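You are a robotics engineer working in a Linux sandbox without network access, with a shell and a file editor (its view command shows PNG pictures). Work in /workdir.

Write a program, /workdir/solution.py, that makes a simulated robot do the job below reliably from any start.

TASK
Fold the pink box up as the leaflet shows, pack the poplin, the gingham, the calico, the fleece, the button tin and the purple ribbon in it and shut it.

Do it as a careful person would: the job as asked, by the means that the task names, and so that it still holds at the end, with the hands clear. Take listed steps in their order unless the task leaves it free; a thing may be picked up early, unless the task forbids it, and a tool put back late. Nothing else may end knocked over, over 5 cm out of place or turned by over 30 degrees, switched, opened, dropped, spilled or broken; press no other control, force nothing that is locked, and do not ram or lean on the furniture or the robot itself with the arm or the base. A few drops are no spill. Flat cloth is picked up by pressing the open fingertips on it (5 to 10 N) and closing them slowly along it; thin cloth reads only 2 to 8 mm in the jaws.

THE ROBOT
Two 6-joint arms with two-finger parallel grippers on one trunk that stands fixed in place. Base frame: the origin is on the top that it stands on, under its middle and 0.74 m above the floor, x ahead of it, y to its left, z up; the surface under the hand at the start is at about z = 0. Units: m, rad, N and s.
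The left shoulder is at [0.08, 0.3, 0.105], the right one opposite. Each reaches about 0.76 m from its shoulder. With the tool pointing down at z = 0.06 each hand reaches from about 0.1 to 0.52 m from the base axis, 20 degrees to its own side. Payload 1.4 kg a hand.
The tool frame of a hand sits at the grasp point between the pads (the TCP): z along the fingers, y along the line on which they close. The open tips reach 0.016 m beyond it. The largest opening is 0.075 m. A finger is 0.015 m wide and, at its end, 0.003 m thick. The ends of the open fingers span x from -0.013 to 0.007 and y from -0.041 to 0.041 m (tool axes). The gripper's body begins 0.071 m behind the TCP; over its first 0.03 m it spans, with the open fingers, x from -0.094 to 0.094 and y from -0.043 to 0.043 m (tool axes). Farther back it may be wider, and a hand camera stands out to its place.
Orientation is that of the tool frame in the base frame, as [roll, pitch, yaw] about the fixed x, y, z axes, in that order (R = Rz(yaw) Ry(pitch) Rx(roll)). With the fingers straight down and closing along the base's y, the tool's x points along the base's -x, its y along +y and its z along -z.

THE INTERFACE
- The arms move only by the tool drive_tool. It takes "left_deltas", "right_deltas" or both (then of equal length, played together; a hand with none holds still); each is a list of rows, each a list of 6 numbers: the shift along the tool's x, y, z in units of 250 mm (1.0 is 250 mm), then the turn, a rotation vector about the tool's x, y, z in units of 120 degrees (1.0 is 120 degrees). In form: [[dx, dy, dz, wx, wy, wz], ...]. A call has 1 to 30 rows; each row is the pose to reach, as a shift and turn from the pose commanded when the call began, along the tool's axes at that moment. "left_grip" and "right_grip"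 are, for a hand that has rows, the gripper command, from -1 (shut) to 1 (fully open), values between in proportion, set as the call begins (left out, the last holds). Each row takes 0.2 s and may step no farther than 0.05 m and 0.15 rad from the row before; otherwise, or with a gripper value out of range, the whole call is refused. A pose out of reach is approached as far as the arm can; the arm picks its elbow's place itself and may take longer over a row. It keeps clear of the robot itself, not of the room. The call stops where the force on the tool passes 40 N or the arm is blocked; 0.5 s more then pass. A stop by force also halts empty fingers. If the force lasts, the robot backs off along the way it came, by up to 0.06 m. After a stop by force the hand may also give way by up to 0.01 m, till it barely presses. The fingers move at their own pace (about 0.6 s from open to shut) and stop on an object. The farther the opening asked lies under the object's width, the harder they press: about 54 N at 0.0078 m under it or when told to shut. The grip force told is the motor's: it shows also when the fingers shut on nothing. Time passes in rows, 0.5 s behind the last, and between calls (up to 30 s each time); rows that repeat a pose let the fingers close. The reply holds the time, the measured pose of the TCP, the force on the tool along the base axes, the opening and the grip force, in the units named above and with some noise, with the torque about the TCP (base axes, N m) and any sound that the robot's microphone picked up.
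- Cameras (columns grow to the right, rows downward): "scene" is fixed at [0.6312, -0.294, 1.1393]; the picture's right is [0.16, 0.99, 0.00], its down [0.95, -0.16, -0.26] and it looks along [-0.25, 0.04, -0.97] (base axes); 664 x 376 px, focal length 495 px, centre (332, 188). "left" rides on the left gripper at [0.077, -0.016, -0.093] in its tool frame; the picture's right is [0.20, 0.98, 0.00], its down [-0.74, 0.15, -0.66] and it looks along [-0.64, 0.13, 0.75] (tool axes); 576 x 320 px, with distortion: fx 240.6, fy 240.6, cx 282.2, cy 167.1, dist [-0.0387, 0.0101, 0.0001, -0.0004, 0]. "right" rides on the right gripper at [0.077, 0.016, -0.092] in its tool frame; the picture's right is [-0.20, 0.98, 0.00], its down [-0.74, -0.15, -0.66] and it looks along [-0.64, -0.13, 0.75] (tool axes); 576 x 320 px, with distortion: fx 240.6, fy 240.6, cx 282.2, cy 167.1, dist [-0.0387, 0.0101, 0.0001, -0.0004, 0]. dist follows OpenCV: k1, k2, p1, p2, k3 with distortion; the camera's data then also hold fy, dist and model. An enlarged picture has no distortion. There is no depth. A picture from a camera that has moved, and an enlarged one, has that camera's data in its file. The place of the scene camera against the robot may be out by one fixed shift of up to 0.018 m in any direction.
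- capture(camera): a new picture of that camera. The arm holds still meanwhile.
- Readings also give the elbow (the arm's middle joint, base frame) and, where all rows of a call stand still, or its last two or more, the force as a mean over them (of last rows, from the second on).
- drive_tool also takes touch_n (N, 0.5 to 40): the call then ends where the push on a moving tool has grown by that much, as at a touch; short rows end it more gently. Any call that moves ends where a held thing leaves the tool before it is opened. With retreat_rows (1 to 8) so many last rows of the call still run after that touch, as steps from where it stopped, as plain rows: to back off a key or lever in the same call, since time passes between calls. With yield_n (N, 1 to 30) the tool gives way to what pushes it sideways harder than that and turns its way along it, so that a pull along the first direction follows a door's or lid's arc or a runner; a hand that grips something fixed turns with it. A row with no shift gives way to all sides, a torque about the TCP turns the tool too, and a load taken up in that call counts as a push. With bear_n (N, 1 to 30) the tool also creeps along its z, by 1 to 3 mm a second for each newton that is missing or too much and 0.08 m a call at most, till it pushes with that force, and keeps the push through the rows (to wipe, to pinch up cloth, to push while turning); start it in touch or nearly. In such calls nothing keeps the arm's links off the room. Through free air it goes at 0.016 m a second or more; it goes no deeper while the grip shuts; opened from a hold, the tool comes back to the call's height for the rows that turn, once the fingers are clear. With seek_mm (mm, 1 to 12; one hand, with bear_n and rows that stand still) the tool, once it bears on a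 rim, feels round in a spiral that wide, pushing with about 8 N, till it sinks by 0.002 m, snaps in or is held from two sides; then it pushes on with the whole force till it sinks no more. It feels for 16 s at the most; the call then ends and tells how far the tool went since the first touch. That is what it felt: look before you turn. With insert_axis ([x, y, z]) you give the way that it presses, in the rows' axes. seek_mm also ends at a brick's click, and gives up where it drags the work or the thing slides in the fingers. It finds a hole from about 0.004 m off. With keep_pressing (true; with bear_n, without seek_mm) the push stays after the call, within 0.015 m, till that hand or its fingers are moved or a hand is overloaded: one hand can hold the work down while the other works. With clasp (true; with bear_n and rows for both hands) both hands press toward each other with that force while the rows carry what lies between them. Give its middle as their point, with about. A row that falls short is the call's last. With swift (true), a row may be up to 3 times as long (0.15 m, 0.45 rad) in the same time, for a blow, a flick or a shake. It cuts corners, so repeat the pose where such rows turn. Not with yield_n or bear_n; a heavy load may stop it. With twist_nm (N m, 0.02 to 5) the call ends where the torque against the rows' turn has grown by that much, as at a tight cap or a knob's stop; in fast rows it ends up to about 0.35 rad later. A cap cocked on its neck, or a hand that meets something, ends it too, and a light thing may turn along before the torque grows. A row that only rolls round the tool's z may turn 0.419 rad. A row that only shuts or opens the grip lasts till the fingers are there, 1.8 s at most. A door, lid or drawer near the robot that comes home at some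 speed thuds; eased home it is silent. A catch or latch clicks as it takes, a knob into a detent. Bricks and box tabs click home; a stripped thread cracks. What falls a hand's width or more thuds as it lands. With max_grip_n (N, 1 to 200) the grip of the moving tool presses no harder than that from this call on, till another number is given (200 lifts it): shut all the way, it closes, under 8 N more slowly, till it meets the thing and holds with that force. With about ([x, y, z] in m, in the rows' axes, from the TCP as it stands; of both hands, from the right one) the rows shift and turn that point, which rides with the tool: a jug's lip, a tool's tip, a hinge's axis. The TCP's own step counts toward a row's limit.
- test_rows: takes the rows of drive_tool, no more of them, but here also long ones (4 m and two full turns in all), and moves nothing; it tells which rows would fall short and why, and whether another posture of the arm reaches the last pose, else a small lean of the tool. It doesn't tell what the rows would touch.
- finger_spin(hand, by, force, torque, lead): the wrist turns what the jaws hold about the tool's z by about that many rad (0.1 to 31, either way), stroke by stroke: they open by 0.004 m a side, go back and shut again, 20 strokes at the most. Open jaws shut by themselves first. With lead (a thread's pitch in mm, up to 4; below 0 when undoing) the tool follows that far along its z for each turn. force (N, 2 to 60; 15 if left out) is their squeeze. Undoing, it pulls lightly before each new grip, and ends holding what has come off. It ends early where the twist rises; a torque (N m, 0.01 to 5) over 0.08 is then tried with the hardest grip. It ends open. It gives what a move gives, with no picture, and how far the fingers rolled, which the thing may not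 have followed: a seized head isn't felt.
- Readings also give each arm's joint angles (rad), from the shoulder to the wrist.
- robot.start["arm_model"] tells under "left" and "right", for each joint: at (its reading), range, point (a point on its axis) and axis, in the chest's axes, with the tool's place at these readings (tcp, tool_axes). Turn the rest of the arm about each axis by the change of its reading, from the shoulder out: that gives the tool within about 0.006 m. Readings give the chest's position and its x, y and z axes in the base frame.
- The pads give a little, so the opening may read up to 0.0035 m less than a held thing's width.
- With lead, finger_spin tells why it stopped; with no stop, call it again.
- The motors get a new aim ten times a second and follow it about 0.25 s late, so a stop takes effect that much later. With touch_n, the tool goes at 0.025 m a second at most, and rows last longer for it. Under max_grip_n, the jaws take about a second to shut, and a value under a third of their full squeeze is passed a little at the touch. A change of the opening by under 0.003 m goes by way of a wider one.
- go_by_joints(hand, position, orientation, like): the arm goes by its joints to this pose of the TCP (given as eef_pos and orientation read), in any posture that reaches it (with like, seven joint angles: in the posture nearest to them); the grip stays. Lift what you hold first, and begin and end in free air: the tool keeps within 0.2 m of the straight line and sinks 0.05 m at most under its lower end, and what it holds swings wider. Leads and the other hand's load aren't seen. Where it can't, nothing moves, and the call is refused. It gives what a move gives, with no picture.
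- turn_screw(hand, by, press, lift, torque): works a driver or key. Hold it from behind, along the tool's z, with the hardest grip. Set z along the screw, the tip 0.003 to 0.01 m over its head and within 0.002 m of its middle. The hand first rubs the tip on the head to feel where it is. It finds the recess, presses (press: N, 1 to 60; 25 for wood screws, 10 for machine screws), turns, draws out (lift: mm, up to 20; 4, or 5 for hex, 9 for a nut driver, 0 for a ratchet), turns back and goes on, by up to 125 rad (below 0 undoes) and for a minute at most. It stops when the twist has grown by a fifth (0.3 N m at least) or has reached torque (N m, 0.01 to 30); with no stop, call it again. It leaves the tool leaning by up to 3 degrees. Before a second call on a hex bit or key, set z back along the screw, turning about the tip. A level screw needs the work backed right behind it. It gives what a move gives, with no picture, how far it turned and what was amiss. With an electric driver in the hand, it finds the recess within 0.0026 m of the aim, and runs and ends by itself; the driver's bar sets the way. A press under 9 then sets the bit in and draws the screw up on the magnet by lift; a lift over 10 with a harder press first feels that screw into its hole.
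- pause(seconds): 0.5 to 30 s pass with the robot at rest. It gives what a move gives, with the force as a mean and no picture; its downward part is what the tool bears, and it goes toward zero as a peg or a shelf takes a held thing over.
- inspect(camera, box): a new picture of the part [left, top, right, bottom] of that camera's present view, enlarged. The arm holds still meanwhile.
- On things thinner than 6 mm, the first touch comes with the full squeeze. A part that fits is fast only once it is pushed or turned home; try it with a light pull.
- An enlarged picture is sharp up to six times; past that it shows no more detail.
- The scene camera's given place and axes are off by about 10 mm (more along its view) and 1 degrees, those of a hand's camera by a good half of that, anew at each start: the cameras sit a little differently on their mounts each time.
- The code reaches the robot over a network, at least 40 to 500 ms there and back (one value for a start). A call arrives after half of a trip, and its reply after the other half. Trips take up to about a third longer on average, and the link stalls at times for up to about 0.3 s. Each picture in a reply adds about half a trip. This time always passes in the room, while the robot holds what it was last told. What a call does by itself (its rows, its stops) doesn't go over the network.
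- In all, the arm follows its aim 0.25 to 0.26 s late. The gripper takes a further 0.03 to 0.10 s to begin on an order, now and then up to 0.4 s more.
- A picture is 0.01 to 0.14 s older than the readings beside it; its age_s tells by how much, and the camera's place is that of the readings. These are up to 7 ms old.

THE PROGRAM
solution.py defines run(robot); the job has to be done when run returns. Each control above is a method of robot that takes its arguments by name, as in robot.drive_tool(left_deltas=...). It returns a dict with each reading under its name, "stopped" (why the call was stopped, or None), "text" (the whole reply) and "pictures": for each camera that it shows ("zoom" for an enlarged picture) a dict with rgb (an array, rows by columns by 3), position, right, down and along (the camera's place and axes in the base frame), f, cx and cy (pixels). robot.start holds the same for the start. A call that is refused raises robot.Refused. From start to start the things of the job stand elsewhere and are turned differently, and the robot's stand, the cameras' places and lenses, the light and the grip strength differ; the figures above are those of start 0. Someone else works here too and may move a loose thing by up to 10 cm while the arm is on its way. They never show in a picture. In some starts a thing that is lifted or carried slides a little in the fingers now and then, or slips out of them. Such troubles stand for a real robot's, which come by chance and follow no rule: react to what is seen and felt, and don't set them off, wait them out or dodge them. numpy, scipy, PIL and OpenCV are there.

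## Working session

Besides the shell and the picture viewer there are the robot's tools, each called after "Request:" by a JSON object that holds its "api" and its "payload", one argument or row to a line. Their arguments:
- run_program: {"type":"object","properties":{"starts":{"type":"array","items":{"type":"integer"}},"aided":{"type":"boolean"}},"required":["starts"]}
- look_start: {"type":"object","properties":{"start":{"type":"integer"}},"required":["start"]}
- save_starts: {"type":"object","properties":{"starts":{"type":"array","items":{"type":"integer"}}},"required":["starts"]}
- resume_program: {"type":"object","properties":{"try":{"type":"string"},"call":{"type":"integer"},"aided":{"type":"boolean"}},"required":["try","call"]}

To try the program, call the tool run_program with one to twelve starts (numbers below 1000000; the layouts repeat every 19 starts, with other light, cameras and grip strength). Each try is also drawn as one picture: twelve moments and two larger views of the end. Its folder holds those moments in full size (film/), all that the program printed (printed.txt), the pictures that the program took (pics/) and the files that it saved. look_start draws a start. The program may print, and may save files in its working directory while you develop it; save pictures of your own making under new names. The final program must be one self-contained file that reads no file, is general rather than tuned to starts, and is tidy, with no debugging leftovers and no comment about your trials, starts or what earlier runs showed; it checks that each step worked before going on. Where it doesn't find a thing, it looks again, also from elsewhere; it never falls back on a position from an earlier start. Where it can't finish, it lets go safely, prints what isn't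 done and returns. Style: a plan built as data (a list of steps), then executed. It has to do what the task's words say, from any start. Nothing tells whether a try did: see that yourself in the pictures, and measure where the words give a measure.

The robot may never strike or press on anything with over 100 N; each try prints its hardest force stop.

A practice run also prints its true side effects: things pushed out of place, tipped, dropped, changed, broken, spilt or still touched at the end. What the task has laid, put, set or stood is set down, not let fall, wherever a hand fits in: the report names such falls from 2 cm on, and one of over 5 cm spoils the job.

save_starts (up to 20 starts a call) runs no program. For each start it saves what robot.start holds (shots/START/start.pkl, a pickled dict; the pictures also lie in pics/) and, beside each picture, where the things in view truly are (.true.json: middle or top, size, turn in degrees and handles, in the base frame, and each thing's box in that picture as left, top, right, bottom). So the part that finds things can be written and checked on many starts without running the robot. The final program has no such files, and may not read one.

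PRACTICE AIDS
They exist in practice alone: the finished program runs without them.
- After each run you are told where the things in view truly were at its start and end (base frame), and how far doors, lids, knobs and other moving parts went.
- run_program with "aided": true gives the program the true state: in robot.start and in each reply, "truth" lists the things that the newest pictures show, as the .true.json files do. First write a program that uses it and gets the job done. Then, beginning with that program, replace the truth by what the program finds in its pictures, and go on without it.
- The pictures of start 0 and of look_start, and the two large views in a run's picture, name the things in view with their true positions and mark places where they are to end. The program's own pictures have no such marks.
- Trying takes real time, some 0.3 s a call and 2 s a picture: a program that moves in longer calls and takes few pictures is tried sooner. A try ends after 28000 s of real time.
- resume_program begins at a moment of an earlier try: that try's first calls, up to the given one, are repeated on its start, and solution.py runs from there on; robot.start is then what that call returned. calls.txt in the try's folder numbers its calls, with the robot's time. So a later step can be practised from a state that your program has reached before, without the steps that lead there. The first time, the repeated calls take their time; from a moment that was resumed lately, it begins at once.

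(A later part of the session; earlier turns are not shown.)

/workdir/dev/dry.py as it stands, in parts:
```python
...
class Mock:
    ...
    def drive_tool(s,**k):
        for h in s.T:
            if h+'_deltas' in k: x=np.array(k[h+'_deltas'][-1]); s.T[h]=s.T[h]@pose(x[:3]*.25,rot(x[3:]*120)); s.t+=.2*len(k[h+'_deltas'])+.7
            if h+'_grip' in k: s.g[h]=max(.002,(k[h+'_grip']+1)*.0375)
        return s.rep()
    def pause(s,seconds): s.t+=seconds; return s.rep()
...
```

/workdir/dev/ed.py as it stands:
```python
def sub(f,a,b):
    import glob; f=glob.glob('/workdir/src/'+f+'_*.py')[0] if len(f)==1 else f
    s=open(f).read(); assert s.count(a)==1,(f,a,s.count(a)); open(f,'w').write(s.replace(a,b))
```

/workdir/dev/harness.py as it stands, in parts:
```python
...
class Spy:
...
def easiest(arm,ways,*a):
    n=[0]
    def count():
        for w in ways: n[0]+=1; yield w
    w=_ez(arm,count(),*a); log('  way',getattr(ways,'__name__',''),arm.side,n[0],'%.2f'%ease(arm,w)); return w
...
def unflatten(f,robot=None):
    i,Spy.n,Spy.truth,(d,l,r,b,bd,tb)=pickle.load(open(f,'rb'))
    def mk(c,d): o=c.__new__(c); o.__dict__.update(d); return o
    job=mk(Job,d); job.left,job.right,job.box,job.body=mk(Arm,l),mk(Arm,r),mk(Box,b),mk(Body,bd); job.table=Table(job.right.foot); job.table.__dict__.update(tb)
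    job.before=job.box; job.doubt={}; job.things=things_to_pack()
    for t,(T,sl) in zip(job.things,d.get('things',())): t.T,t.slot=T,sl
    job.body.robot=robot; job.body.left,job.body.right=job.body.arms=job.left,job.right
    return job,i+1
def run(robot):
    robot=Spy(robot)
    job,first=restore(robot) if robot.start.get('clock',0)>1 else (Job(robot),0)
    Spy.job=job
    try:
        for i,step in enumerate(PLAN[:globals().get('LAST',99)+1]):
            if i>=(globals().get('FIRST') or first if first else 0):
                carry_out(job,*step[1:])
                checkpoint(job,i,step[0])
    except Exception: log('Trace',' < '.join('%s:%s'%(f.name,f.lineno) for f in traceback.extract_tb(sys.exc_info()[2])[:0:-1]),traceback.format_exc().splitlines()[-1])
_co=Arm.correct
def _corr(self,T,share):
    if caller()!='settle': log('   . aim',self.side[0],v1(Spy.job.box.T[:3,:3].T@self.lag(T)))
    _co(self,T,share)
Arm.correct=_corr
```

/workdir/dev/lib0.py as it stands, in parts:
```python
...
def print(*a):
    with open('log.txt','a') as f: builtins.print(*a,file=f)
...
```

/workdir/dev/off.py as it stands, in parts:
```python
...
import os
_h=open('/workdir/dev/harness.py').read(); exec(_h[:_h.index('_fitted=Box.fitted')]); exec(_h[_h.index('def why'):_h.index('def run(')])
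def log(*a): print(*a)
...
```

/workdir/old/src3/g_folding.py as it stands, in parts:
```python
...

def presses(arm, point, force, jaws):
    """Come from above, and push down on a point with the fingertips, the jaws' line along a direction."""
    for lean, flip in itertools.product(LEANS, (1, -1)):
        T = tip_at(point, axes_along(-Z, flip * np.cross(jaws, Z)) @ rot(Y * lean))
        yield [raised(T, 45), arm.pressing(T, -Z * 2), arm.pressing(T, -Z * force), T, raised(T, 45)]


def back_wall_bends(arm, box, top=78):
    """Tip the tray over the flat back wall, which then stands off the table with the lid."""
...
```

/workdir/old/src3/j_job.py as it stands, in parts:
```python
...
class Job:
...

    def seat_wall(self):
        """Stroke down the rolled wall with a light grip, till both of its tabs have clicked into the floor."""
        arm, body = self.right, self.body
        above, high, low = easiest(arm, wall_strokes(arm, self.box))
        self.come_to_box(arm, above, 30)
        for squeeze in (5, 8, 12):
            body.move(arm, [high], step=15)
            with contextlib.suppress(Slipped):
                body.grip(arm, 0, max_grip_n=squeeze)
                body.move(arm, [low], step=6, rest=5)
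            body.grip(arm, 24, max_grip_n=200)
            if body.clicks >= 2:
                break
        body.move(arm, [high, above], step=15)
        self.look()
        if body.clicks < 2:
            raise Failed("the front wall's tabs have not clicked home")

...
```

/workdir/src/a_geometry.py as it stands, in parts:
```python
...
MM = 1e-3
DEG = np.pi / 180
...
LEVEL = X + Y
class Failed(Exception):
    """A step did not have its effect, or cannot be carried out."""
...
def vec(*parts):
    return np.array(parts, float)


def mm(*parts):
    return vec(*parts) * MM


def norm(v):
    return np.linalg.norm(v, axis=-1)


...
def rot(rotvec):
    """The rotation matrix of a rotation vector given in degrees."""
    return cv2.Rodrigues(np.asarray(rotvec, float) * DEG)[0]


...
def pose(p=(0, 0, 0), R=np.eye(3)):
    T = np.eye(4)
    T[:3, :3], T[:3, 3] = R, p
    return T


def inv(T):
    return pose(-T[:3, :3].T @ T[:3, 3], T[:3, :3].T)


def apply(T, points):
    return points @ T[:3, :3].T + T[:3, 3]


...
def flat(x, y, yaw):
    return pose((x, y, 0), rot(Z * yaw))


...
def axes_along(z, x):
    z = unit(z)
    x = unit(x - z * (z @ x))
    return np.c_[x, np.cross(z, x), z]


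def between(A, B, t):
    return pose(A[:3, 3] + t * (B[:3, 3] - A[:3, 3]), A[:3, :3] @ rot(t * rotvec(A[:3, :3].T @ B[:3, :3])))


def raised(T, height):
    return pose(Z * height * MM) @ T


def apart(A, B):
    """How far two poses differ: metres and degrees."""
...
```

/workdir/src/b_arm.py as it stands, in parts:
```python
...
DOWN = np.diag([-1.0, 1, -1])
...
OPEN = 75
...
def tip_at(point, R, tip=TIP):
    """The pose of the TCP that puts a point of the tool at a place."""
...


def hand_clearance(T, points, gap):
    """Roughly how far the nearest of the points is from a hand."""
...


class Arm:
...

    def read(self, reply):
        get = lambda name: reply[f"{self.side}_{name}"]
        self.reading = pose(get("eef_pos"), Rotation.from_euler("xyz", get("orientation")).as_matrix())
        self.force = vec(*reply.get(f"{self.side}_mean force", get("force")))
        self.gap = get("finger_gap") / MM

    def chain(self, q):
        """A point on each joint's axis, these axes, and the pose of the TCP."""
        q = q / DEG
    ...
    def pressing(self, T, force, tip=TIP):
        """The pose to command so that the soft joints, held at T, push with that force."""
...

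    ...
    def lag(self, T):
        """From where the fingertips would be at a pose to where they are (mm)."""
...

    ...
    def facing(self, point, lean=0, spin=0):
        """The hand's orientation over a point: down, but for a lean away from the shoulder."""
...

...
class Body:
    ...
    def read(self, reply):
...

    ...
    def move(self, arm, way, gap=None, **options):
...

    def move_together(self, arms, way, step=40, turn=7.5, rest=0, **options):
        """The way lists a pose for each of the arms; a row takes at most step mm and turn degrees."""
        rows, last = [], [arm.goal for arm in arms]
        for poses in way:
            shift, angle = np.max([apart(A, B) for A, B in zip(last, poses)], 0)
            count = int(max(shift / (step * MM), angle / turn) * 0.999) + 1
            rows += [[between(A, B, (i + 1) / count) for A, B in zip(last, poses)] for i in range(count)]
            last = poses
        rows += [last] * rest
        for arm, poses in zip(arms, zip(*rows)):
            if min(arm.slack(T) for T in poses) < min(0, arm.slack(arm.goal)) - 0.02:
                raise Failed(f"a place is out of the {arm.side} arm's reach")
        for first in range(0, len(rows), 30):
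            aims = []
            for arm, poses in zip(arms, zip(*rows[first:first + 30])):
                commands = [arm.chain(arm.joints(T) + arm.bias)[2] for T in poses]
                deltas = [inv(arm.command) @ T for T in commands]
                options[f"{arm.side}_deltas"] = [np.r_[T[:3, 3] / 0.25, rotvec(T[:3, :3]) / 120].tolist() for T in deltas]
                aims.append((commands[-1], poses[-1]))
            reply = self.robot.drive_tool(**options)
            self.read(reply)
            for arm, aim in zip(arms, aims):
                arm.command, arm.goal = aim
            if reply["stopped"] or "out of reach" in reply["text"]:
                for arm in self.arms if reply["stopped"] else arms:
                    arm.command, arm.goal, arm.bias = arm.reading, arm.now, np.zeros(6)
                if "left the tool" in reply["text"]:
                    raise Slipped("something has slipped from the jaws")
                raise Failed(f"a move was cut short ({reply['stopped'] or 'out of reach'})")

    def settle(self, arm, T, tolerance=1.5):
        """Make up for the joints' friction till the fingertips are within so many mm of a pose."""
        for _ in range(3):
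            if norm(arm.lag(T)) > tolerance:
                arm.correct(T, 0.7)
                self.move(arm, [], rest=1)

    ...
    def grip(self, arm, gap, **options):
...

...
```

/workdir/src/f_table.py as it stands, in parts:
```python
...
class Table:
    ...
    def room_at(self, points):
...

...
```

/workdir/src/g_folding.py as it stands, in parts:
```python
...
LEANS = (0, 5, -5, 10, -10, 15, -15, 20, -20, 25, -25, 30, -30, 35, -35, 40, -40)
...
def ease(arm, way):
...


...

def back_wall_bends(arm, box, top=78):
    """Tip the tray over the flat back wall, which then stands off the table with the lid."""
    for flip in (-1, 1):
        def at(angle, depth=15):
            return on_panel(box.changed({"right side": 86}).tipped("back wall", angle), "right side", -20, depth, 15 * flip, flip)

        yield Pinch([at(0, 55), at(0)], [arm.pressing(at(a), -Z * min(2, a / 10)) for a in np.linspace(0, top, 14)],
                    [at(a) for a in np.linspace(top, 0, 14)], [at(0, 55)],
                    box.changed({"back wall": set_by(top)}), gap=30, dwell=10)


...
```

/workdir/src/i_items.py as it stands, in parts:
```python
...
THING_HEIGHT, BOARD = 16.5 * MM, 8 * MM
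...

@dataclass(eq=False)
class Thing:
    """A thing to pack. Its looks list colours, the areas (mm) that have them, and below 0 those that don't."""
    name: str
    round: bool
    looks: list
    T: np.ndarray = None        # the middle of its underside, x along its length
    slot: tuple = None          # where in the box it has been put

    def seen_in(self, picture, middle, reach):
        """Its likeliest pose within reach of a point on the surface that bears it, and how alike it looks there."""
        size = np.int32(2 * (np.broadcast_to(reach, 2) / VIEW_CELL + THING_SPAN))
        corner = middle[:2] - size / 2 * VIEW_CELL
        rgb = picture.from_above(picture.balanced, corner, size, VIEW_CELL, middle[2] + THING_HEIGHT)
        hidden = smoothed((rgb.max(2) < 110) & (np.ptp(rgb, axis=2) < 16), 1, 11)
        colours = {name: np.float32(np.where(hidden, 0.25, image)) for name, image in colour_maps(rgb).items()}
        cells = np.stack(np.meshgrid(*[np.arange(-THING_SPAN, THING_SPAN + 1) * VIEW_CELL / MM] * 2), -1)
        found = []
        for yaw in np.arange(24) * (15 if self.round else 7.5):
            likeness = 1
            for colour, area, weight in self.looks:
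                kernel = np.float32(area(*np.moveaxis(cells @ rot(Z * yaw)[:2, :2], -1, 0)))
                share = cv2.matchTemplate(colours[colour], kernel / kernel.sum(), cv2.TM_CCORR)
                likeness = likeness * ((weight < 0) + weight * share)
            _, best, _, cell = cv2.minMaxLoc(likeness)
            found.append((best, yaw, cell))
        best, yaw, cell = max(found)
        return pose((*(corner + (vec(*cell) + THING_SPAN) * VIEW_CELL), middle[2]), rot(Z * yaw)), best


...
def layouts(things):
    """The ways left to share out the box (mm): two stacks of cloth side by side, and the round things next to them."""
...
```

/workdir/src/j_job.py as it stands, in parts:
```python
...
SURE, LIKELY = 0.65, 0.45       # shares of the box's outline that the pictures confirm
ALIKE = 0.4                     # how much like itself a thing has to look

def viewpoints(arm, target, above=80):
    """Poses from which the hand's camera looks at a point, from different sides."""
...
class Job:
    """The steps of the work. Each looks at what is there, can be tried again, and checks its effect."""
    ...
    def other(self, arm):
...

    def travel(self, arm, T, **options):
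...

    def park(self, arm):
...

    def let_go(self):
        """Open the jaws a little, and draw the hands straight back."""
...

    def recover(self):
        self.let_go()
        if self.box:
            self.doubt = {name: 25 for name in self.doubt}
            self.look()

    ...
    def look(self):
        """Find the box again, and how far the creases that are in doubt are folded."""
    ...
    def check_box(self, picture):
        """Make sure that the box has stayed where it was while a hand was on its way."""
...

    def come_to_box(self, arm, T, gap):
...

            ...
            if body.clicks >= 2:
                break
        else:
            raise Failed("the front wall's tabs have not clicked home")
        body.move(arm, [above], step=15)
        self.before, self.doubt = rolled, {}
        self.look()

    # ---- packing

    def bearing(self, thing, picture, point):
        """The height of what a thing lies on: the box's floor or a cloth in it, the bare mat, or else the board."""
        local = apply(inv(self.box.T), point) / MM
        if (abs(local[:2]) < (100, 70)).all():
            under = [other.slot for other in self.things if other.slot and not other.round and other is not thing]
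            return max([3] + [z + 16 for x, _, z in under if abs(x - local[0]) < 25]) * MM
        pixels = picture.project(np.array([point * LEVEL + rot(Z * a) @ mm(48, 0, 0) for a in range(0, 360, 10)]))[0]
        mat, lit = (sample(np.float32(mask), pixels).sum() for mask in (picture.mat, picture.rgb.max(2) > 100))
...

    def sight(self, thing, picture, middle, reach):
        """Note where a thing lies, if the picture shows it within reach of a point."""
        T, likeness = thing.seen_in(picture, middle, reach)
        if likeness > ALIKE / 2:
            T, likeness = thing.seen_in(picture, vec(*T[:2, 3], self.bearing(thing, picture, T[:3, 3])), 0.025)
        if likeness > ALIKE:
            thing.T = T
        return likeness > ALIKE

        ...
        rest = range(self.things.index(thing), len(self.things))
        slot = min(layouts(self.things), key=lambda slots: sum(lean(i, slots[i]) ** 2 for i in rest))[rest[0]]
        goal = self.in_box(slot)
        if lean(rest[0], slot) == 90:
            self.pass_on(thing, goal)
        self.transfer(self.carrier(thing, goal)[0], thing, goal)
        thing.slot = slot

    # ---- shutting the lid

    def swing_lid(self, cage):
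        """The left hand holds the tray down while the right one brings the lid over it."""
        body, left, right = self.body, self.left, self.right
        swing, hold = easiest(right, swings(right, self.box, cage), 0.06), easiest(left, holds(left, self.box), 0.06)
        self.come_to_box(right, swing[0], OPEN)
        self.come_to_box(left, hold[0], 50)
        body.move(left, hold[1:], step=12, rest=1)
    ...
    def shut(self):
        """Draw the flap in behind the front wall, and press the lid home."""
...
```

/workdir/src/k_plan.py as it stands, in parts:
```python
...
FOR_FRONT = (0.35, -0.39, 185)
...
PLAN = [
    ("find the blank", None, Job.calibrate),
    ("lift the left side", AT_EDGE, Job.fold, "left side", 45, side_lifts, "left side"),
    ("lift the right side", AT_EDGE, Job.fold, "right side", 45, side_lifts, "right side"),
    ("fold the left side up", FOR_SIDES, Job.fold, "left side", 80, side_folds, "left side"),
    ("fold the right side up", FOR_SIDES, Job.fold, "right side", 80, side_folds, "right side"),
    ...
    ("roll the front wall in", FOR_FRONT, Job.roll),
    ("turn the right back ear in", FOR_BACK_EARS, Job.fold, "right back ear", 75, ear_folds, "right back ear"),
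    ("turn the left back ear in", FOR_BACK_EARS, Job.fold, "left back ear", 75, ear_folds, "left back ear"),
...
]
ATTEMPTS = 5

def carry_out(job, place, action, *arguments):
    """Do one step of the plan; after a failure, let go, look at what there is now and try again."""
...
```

```bash
cd /workdir; cp old/src3/i_items.py src/i_items.py; cat > /tmp/e.py <<'EOF'
exec(open('/workdir/dev/ed.py').read())
# pressing the wall top home
sub('g','''def back_wall_bends''','''def presses(arm, point, force, jaws):
    """Come from above, and push down on a point with the fingertips, the jaws' line along a direction."""
    for lean, flip in itertools.product(LEANS, (1, -1)):
        T = tip_at(point, axes_along(-Z, flip * np.cross(jaws, Z)) @ rot(Y * lean), mm(-3, 0, 16))
        yield [raised(T, 30), arm.pressing(T, -Z * 2), arm.pressing(T, -Z * force), T, raised(T, 30)]


def back_wall_bends''')
sub('j','''    # ---- packing
''','''    def seat_wall(self):
        """Press the rolled wall down till its top lies level."""
        arm, body = self.right, self.body
        above, *down, touch, clear = easiest(arm, presses(arm, apply(self.box.T, mm(0, -66, 42)), 22, self.box.T[:3, 0]))
        self.come_to_box(arm, above, OPEN)
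        body.settle(arm, above)
        body.move(arm, down, step=6, rest=1)
        body.wait(6)
        borne = abs(arm.lag(touch)[2]) < 10
        body.move(arm, [touch, clear], step=10)
        if not borne:
            raise Failed("the fingertips have missed the front wall")
        self.look()

    # ---- packing
''')
sub('k','''    ("turn the right back ear in"''','''    ("press the front wall home", FOR_FRONT, Job.seat_wall),
    ("turn the right back ear in"''')
# refused calls
sub('b','''    def read(self, reply):
        for arm in self.arms:
            arm.read(reply)
        self.clicks += reply["text"].count("click")

    def wait(self, seconds):
        self.read(self.robot.pause(seconds=seconds))
''','''    def order(self, control, **arguments):
        try:
            reply = control(**arguments)
        except self.robot.Refused as refusal:
            raise Failed(f"the robot has refused a move ({refusal})") from refusal
        for arm in self.arms:
            arm.read(reply)
        self.clicks += reply["text"].count("click")
        return reply

    def wait(self, seconds):
        self.order(self.robot.pause, seconds=seconds)
''')
sub('b','''            reply = self.robot.drive_tool(**options)
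            self.read(reply)
''','''            reply = self.order(self.robot.drive_tool, **options)
''')
# items
sub('i','''    slot: tuple = None          # where in the box it has been put
''','''    found: bool = False         # whether it has been seen there since it was last handled
    slot: tuple = None          # where in the box it has been put

    def rim(self):
        """Points round the edge of its top."""
        ways = np.array([rot(Z * angle)[:, 0] for angle in range(0, 360, 10)])
        lengths = 22 if self.round else 1 / (abs(ways) / (39, 22, 1)).max(1, keepdims=True)
        return apply(self.T, ways * lengths * MM + Z * THING_HEIGHT)
''')
s=open('/workdir/src/i_items.py').read()
a=s.index("@dataclass\nclass Transfer")
s=s[:a]+'''@dataclass
class Transfer:
    lean: float
    gap: float
    grasp: np.ndarray
    carry: list
    place: np.ndarray

    def __iter__(self):
        return iter([self.grasp, self.place] + self.carry)


def transfers(arm, thing, goal, walls, others):
    """Take a thing across its width, and carry it level to a goal, just over the walls and clear of the others."""
    spins = (0, 35, -35, 70, -70) if thing.round else (0, 180)
    for lean, gap, *turns in itertools.product((0, 10, -10, 20, -20, 30, -30, 40, -40), (62, 52), spins, spins):
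        hold = tip_at(Z * (4 + 6 * abs(np.sin(lean * DEG))) * MM, rot(-Y * lean) @ DOWN)
        start, end = [pose(T[:3, 3], (arm.facing(T[:3, 3]) @ DOWN if thing.round else T[:3, :3]) @ rot(Z * turn))
                      for T, turn in zip((thing.T, goal), turns)]
        if ease(arm, [start @ hold, end @ hold]) > 0 and hand_clearance(start @ hold, np.r_[walls, others], gap) > 2 * MM:
            way = [between(start, end, t) for t in np.linspace(0, 1, 8)]
            carry = [raised(T, 51 - T[2, 3] / MM) @ hold for T in way]
            if min(hand_clearance(T, np.r_[walls, others], 52) for T in [end @ hold] + carry) > MM:
                yield Transfer(lean, gap, start @ hold, carry, end @ hold)


'''
open('/workdir/src/i_items.py','w').write(s)
s=open('/workdir/src/j_job.py').read()
a=s.index("    def sight(self"); b=s.index("    # ---- shutting the lid")
s=s[:a]+'''    def sight(self, thing, picture, middle, reach, least=FAINTLY):
        """Note where a thing lies, if the picture shows it within reach of a point."""
        T, likeness = thing.seen_in(picture, middle, reach)
        if likeness > least / 2:
            T, likeness = thing.seen_in(picture, vec(*T[:2, 3], self.bearing(thing, picture, T[:3, 3])), 0.025)
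        thing.found = likeness > least
        if thing.found:
            thing.T = T

    def views_of(self, point, first, count):
        """Pictures of a point on the table, taken by a hand from different sides."""
        arm = self.left if point[1] > -0.05 else self.right
        for T in itertools.islice(viewpoints(arm, point, self.headroom), first, first + count):
            self.park(self.other(arm))
            self.travel(arm, T, gap=OPEN)
            yield self.body.picture(arm)

    def find_things(self):
        """Look for the things whose place isn't known: where they were last, from above, then all over the table."""
        def search(last):
            for picture in [] if last is None else self.views_of(last[:3, 3], 0, 3):
                yield picture, vec(*last[:2, 3], BOARD), 0.11, FAINTLY
            for arm in self.body.arms:
                self.park(arm)
            yield self.body.picture(), vec(0.32, 0, BOARD), (0.22, 0.4), ALIKE
            for view, y, x in itertools.product((0, 1, 2), (0.12, 0.25, 0, -0.15), (0.36, 0.24)):
                for picture in self.views_of(vec(x, y, 0), view, 1):
                    yield picture, vec(x, y, BOARD), 0.15, FAINTLY if view == 2 else ALIKE

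        views = search(next((thing.T for thing in self.things if not thing.found), None))
        while missing := [thing for thing in self.things if not thing.found]:
            view = next(views, None)
            if not view:
                raise Failed(f"the {missing[0].name} is nowhere to be seen")
            for thing in missing:
                self.sight(thing, *view)

    def ways_to_take(self, arm, thing, goal):
        rim = self.box.rim()
        others = np.vstack([other.rim() for other in self.things if other.name != thing.name])
        return transfers(arm, thing, goal, rim[rim[:, 2] > 0.03], others)

    def carrier(self, thing, goal):
        """The arm that takes a thing to a goal with the least lean of its hand, and that lean: 90 if neither can."""
        leans = [(arm, next((abs(way.lean) for way in self.ways_to_take(arm, thing, goal) if ease(arm, way) > 0.08), 90))
                 for arm in (self.right, self.left)]
        return min(leans, key=lambda pair: pair[1])

    def in_box(self, slot):
        return self.box.T @ pose(mm(*slot), rot(Z * 90))

    def pick(self, arm, thing, goal):
        """Take hold of a thing where the hand's own camera sees it from right above."""
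        body, expected = self.body, thing.T
        self.park(self.other(arm))
        self.travel(arm, easiest(arm, self.ways_to_take(arm, thing, goal)).carry[0], gap=OPEN)
        self.sight(thing, body.picture(arm), expected[:3, 3], 0.11)
        if not thing.found or apart(expected, thing.T)[0] > 0.03:
            raise Failed(f"the {thing.name} is not where it was seen")
        plan = easiest(arm, self.ways_to_take(arm, thing, goal))
        self.travel(arm, plan.carry[0], gap=plan.gap, rest=1)
        body.settle(arm, plan.carry[0])
        thing.found = False
        body.move(arm, [plan.grasp], step=12, rest=1)
        if arm.lag(plan.grasp)[2] > 10:
            raise Failed(f"the fingers do not get down beside the {thing.name}")
        body.settle(arm, plan.grasp, 3, tries=1)
        body.grip(arm, 0, max_grip_n=25)
        if not 36 < arm.gap < 48:
            raise Failed(f"the jaws have missed the {thing.name}")
        return plan

    def set_down(self, arm, T, above):
        self.body.move(arm, [T], step=10, rest=1)
        self.body.grip(arm, 51, max_grip_n=200)
        self.body.move(arm, [above], step=15)

    def transfer(self, arm, thing, goal):
        body = self.body
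        plan = self.pick(arm, thing, goal)
        over, in_hand = plan.carry[-1], inv(plan.place) @ goal
        try:
            body.move(arm, plan.carry[:1], step=15, rest=1)
            body.move(arm, plan.carry[1:], step=25, rest=1)
            body.settle(arm, over, 2)
            picture = body.picture(arm)
            self.check_box(picture)
            held = (arm.now @ in_hand)[:3, 3]
            T, likeness = thing.seen_in(picture, held, 0.025)
            back = pose((held - T[:3, 3]) * (likeness > FAINTLY and norm(held - T[:3, 3]) > 5 * MM))
            body.move(arm, [back @ over])
            self.set_down(arm, back @ plan.place, over)
        except Slipped:
            thing.T = arm.now @ in_hand
            raise
        except Failed:
            body.move(arm, [raised(arm.goal, (over - arm.goal)[2, 3] / MM), plan.carry[0]], step=25, rest=1)
            self.set_down(arm, plan.grasp, plan.carry[0])
            raise
        thing.T = goal
        body.grip(arm, OPEN)
        self.sight(thing, body.picture(arm), goal[:3, 3], 0.06)
        self.find_things()
        if apart(goal, thing.T)[0] > 0.012:
            raise Failed(f"the {thing.name} does not lie where it was put")

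    def pass_on(self, thing, goal):
        """Put a thing on the bare mat, at a place from which a hand can take it on to a goal."""
        places = [flat(x, y, yaw) for x in np.arange(0.2, 0.42, 0.04) for y in np.arange(-0.1, 0.2, 0.04) for yaw in (0, 60, 120)]
        for place in sorted(places, key=lambda place: apart(place, goal)[0]):
            others = np.vstack([self.box.rim()] + [other.T[:3, 3] for other in self.things])
            if min(self.table.room_at(place[None, :3, 3])[0] + 0.025, norm((others - place[:3, 3]) * LEVEL).min()) > 0.07:
                arm, lean = self.carrier(thing, place)
                if lean < 90 and self.carrier(replace(thing, T=place), goal)[1] < 30:
                    return self.transfer(arm, thing, place)
        raise Failed(f"the {thing.name} is out of reach")

    def pack(self, name):
        thing = next(thing for thing in self.things if thing.name == name)
        self.find_things()
        lean = functools.cache(lambda i, slot: self.carrier(self.things[i], self.in_box(slot))[1])
        rest = range(self.things.index(thing), len(self.things))
        slot = min(layouts(self.things), key=lambda slots: sum(lean(i, slots[i]) ** 2 for i in rest))[rest[0]]
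        goal = self.in_box(slot)
        if lean(rest[0], slot) == 90:
            self.pass_on(thing, goal)
        self.transfer(self.carrier(thing, goal)[0], thing, goal)
        thing.T, thing.slot = goal, slot

'''+s[b:]
s=s.replace("ALIKE = 0.4                     # how much like itself a thing has to look","ALIKE, FAINTLY = 0.4, 0.25      # how much like itself a thing has to look: anywhere, and where it is expected")
open('/workdir/src/j_job.py','w').write(s)
sub('b','''tolerance=1.5):''','''tolerance=1.5, tries=3):''')
sub('b','''        for _ in range(3):
            if norm''','''        for _ in range(tries):
            if norm''')
sub('j','''    def recover(self):''','''    def withdraw(self):
        self.let_go()
        for arm in self.body.arms:
            self.park(arm)

    def recover(self):''')
s=open('/workdir/src/k_plan.py').read().replace('ATTEMPTS = 5','ATTEMPTS = 6').rstrip()+'''


def run(robot):
    job = Job(robot)
    for number, (title, *step) in enumerate(PLAN):
        try:
            carry_out(job, *step)
        except Failed as failure:
            print(f"Could not {title}: {failure}.")
            print("Not done:", "; ".join(step[0] for step in PLAN[number:]))
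            break
    else:
        print("The box is folded, packed and shut.")
    try:
        job.withdraw()
    except Failed as failure:
        print(f"The hands could not be parked: {failure}.")
'''
open('/workdir/src/k_plan.py','w').write(s)
sub('dev/harness.py','t.T,t.slot=T,sl','t.T,t.slot,t.found=T,sl,T is not None')
EOF
python3 /tmp/e.py; cat dev/t4.py
```

```text
exec(open('/workdir/dev/off.py').read()); exec(open('/workdir/dev/itdata.py').read())
j=state('079',553)
for s in range(19):
    T={}
    for f in glob.glob(f'/workdir/shots/{s}/pics/*.true.json')+glob.glob(f'/workdir/shots/{s+19}/pics/*.true.json'):
        d=json.load(open(f)); d=d if isinstance(d,list) else d['things']
        for t in d: T[t['name']]=t
    if not all(g in T for g in G): print(s,'missing'); continue
    c=np.mean([T[g]['centre'] for g in G],0); yaw=np.median([T[g]['yaw'] for g in G]); ext=.11*(abs(np.cos(yaw*DEG))+abs(np.sin(yaw*DEG)))
    j.box=j.box.at(flat(.31,min(-.17,c[1]-ext-.125),268)); t0=time.time()
    for t in j.things: t.T=flat(*T[t.name]['centre'][:2],T[t.name]['yaw'])@pose(mm(8,0,8))
    car=functools.cache(lambda i,slot:j.carrier(j.things[i],j.in_box(slot)))
    sl=min(layouts(j.things),key=lambda sl:sum(not car(i,sl[i]) for i in range(6))); t1=time.time()-t0
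    def info(i):
        a=car(i,sl[i])
        if not a: return 'NONE'
        w=easiest(a,transfers(a,j.box,j.things[i],j.in_box(sl[i]))); return '%s%4d l%2.0f c%2.0f'%(a.side[0],sl[i][0],np.arccos(min(1,-w.grasp[2,2]))/DEG,min(99,hand_clearance(w.grasp,j.box.rim(),62)*1e3))
    print(s,'%.2f'%j.box.T[1,3],' | '.join(info(i) for i in range(6)),'%.1fs'%t1)
```

```bash
cd /workdir && wc -l src/*.py && cat dev/mk.sh && cat dev/x.py && cat dev/harness.py
```

```text
  104 src/a_geometry.py
  241 src/b_arm.py
   71 src/c_picture.py
  206 src/d_box.py
  138 src/e_calibrate.py
   59 src/f_table.py
  240 src/g_folding.py
   97 src/h_shutting.py
  125 src/i_items.py
  449 src/j_job.py
   73 src/k_plan.py
 1803 total
#!/bin/bash
cd /workdir; cat src/[a-y]_*.py dev/harness.py $@ > solution.py; python3 -m py_compile solution.py
ATTEMPTS=1; LAST=10
import builtins, pickle, glob, os, traceback, sys
np.set_printoptions(precision=2,suppress=True,linewidth=220)
def log(*a):
    with open('log.txt','a') as f: builtins.print(*[round(float(x),2) if isinstance(x,(float,np.floating)) else x for x in a],file=f)
AB={'left side':'LS','right side':'RS','left front ear':'LFE','right front ear':'RFE','front wall':'FW','wall top':'WT','inner wall':'IW','left back ear':'LBE','right back ear':'RBE','back wall':'BW','lid':'LID','left wing':'LW','right wing':'RW','flap':'FL'}
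TN={'left wing':'left lid wing','right wing':'right lid wing','flap':'lid flap'}
class Spy:
    n=0; truth={}; fresh=set(); job=None; k=0
    def __init__(s,robot): s.r=robot; s.start=robot.start; s.Refused=robot.Refused
    def __getattr__(s,k):
        def f(**kw):
            r=getattr(s.r,k)(**kw); Spy.n+=1
            if k=='drive_tool': Spy.fresh=set()
            if r.get('truth'): Spy.truth={**Spy.truth,**{t['name']:t for t in r['truth']}}; Spy.fresh|={t['name'] for t in r['truth']}
            if r.get('stopped'): log('STOP',Spy.n,r['stopped'][:150])
            for l in r['text'].split('\n'):
                if 'out of reach' in l or 'sound' in l or 'click' in l or 'thud' in l: log('NOTE',Spy.n,l[:200])
            return r
        return f
def tang(n):
    k='pink box '+TN.get(n,n); return Spy.truth[k]['now'] if k in Spy.fresh else None
def tr():
    t=Spy.truth.get('pink box'); s='T[%.0f %.0f %s %s]'%(t['centre'][0]*1e3,t['centre'][1]*1e3,t['yaw'],t['tilt']) if t and 'pink box' in Spy.fresh else ''
    return s+''.join(' %s%.0f'%(a,tang(n)) for n,a in AB.items() if tang(n) is not None and abs(tang(n))>1.5)
def est(b,names=AB):
    return 'E[%.0f %.0f %.1f]'%(*b.T[:2,3]*1e3,yaw_of(b.T))+''.join(' %s%.0f'%(AB[n],b.angles[n]) for n in names)
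v1=lambda v:'('+' '.join('%.0f'%x for x in v)+')'
def show(arm,tag='',T=None):
    B=Spy.job.box.T if Spy.job.box else np.eye(4); T=arm.goal if T is None else T
    log('   .',Spy.n,tag,arm.side[0],'tip',v1(apply(inv(B)@arm.now,TIP)*1e3),'lag',v1(B[:3,:3].T@arm.lag(T)),'F',v1(B[:3,:3].T@arm.force),'gap %.1f'%arm.gap,tr())
def draw(box,pic,tag=''):
    im=np.ascontiguousarray(np.clip(pic.rgb,0,255).astype(np.uint8)[...,::-1]); fr=box.frames()
    for n,p in PANELS.items():
        c=in_front(pic.camera,apply(fr[n],p.outline))
        if len(c)>2: cv2.polylines(im,[np.int32(16*pic.project(c)[0])],True,(255,0,0),1,cv2.LINE_AA,4)
    return im
def pack_pic(p): return dict(rgb=np.clip(p.rgb+.5,0,255).astype(np.uint8),f=p.f,cx=p.centre[0]+.5,cy=p.centre[1]+.5,position=p.camera[:3,3],right=p.camera[:3,0],down=p.camera[:3,1],along=p.camera[:3,2])
def caller(k=2): return sys._getframe(k).f_code.co_name
_fitted=Box.fitted
def _fit(self,pictures,doubt,moved):
    b,share=_fitted(self,pictures,doubt,moved); c=caller(); log(' fit' if c!='check_box' else '  chk',Spy.n,'%.2f'%share,'d%.0f/%.1f'%(apart(b.T,self.T)[0]*1e3,apart(b.T,self.T)[1]),est(b,doubt),'|',tr())
    for i,p in enumerate(pictures): cv2.imwrite('fit_%04d_%d.jpg'%(Spy.n,i),draw(b,p))
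    pickle.dump(dict(T=self.T,angles=self.angles,doubt=doubt,moved=moved,by=c,pics=[pack_pic(p) for p in pictures],truth={n:tang(n) for n in AB},things={k:Spy.truth[k] for k in Spy.fresh},out=(b.T,b.angles)),open('fit_%04d.pkl'%Spy.n,'wb'))
    return b,share
Box.fitted=_fit
_mt=Body.move_together
def _move(self,arms,way,*a,**k):
    c=caller(); c=caller(3) if c=='move' else c
    try: _mt(self,arms,way,*a,**k)
    finally:
        if c!='travel':
            if c in globals().get('WATCH',()): self.robot.capture(camera='scene'); self.robot.capture(camera=arms[0].side)
            for arm in arms: show(arm,c)
Body.move_together=_move
_fa=fit_arm
def fit_arm(arm,pictures,T):
    f=_fa(arm,pictures,T); log(' cal',arm.side,(len(f.fun)-22)//6,np.round(f.x,1),'rms %.2f'%np.sqrt(np.mean(f.fun**2))); return f
_up=Table.update
def _update(self,pictures,box):
    pickle.dump(dict(pics=[pack_pic(p) for p in pictures],T=box.T,angles=box.angles,things=Spy.truth),open('table_%04d.pkl'%Spy.n,'wb'))
    _up(self,pictures,box); log(' edge %.3f'%self.edge); cv2.imwrite('map_%04d.png'%Spy.n,np.dstack([self.bare*255,(self.clearance>0)*255,(self.clearance>.02)*128]).astype(np.uint8).transpose(1,0,2))
Table.update=_update
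_si=Thing.seen_in
def _seen(self,picture,middle,reach):
    T,l=_si(self,picture,middle,reach); t=Spy.truth.get(self.name)
    log('  see' if np.max(reach)<.03 else '   .see',Spy.n,self.name,'%.2f'%l,v1(T[:3,3]*1e3),'%.0f'%yaw_of(T),'d',v1((T[:3,3]-middle)[:2]*1e3),'| T',t and (v1(vec(*t['centre'])*1e3),t['yaw'],t['tilt']))
    pickle.dump((self.name,pack_pic(picture),middle,reach,T,l,t),open('see_%04d_%s.pkl'%(Spy.n,self.name[:3]),'wb')); return T,l
Thing.seen_in=_seen
_fi=Failed.__init__
def _failed(self,*a): _fi(self,*a); log('FAILED',Spy.n,caller(),*a)
Failed.__init__=_failed
_ez=easiest
def easiest(arm,ways,*a):
    n=[0]
    def count():
        for w in ways: n[0]+=1; yield w
    w=_ez(arm,count(),*a); log('  way',getattr(ways,'__name__',''),arm.side,n[0],'%.2f'%ease(arm,w)); return w
def why(arm,Ts): log('# why',[(round(float(arm.slack(T)),2),int(np.argmin(np.minimum(arm.joints(T)-JOINT_LOW,JOINT_HIGH-arm.joints(T))))+1) for T in Ts])
def checkpoint(job,i,name):
    robot=job.body.robot; r=robot.pause(seconds=0.5); job.body.robot=None
    pickle.dump((i,Spy.n,Spy.truth,flatten(job)),open('state_%s_%s.pkl'%(r['clock'],r['right_eef_pos'][0]),'wb')); job.body.robot=robot
    log('==',i,name,'call',Spy.n,'t',r['clock'])
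def flatten(job):
    d={k:v for k,v in job.__dict__.items() if k not in('body','left','right','box','table','before','things')}; d['things']=[(t.T,t.slot) for t in job.things]
    return d,job.left.__dict__,job.right.__dict__,job.box.__dict__,{k:v for k,v in job.body.__dict__.items() if k not in('left','right','arms','robot')},{k:v for k,v in job.table.__dict__.items() if k!='cells'}
def restore(robot):
    fs=sorted(glob.glob('/workdir/runs/*/state_*.pkl'),key=lambda f:(abs(float(f.split('state_')[1].split('_')[0])-robot.start['clock'])+100*abs(float(f[:-4].split('_')[-1])-robot.start['right_eef_pos'][0]),-os.path.getmtime(f)))
    log('resumed',fs[0][14:],robot.start['clock']); return unflatten(fs[0],robot)
def unflatten(f,robot=None):
    i,Spy.n,Spy.truth,(d,l,r,b,bd,tb)=pickle.load(open(f,'rb'))
    def mk(c,d): o=c.__new__(c); o.__dict__.update(d); return o
    job=mk(Job,d); job.left,job.right,job.box,job.body=mk(Arm,l),mk(Arm,r),mk(Box,b),mk(Body,bd); job.table=Table(job.right.foot); job.table.__dict__.update(tb)
    job.before=job.box; job.doubt={}; job.things=things_to_pack()
    for t,(T,sl) in zip(job.things,d.get('things',())): t.T,t.slot,t.found=T,sl,T is not None
    job.body.robot=robot; job.body.left,job.body.right=job.body.arms=job.left,job.right
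    return job,i+1
def run(robot):
    robot=Spy(robot)
    job,first=restore(robot) if robot.start.get('clock',0)>1 else (Job(robot),0)
    Spy.job=job
    try:
        for i,step in enumerate(PLAN[:globals().get('LAST',99)+1]):
            if i>=(globals().get('FIRST') or first if first else 0):
                carry_out(job,*step[1:])
                checkpoint(job,i,step[0])
    except Exception: log('Trace',' < '.join('%s:%s'%(f.name,f.lineno) for f in traceback.extract_tb(sys.exc_info()[2])[:0:-1]),traceback.format_exc().splitlines()[-1])
_co=Arm.correct
def _corr(self,T,share):
    if caller()!='settle': log('   . aim',self.side[0],v1(Spy.job.box.T[:3,:3].T@self.lag(T)))
    _co(self,T,share)
Arm.correct=_corr
```

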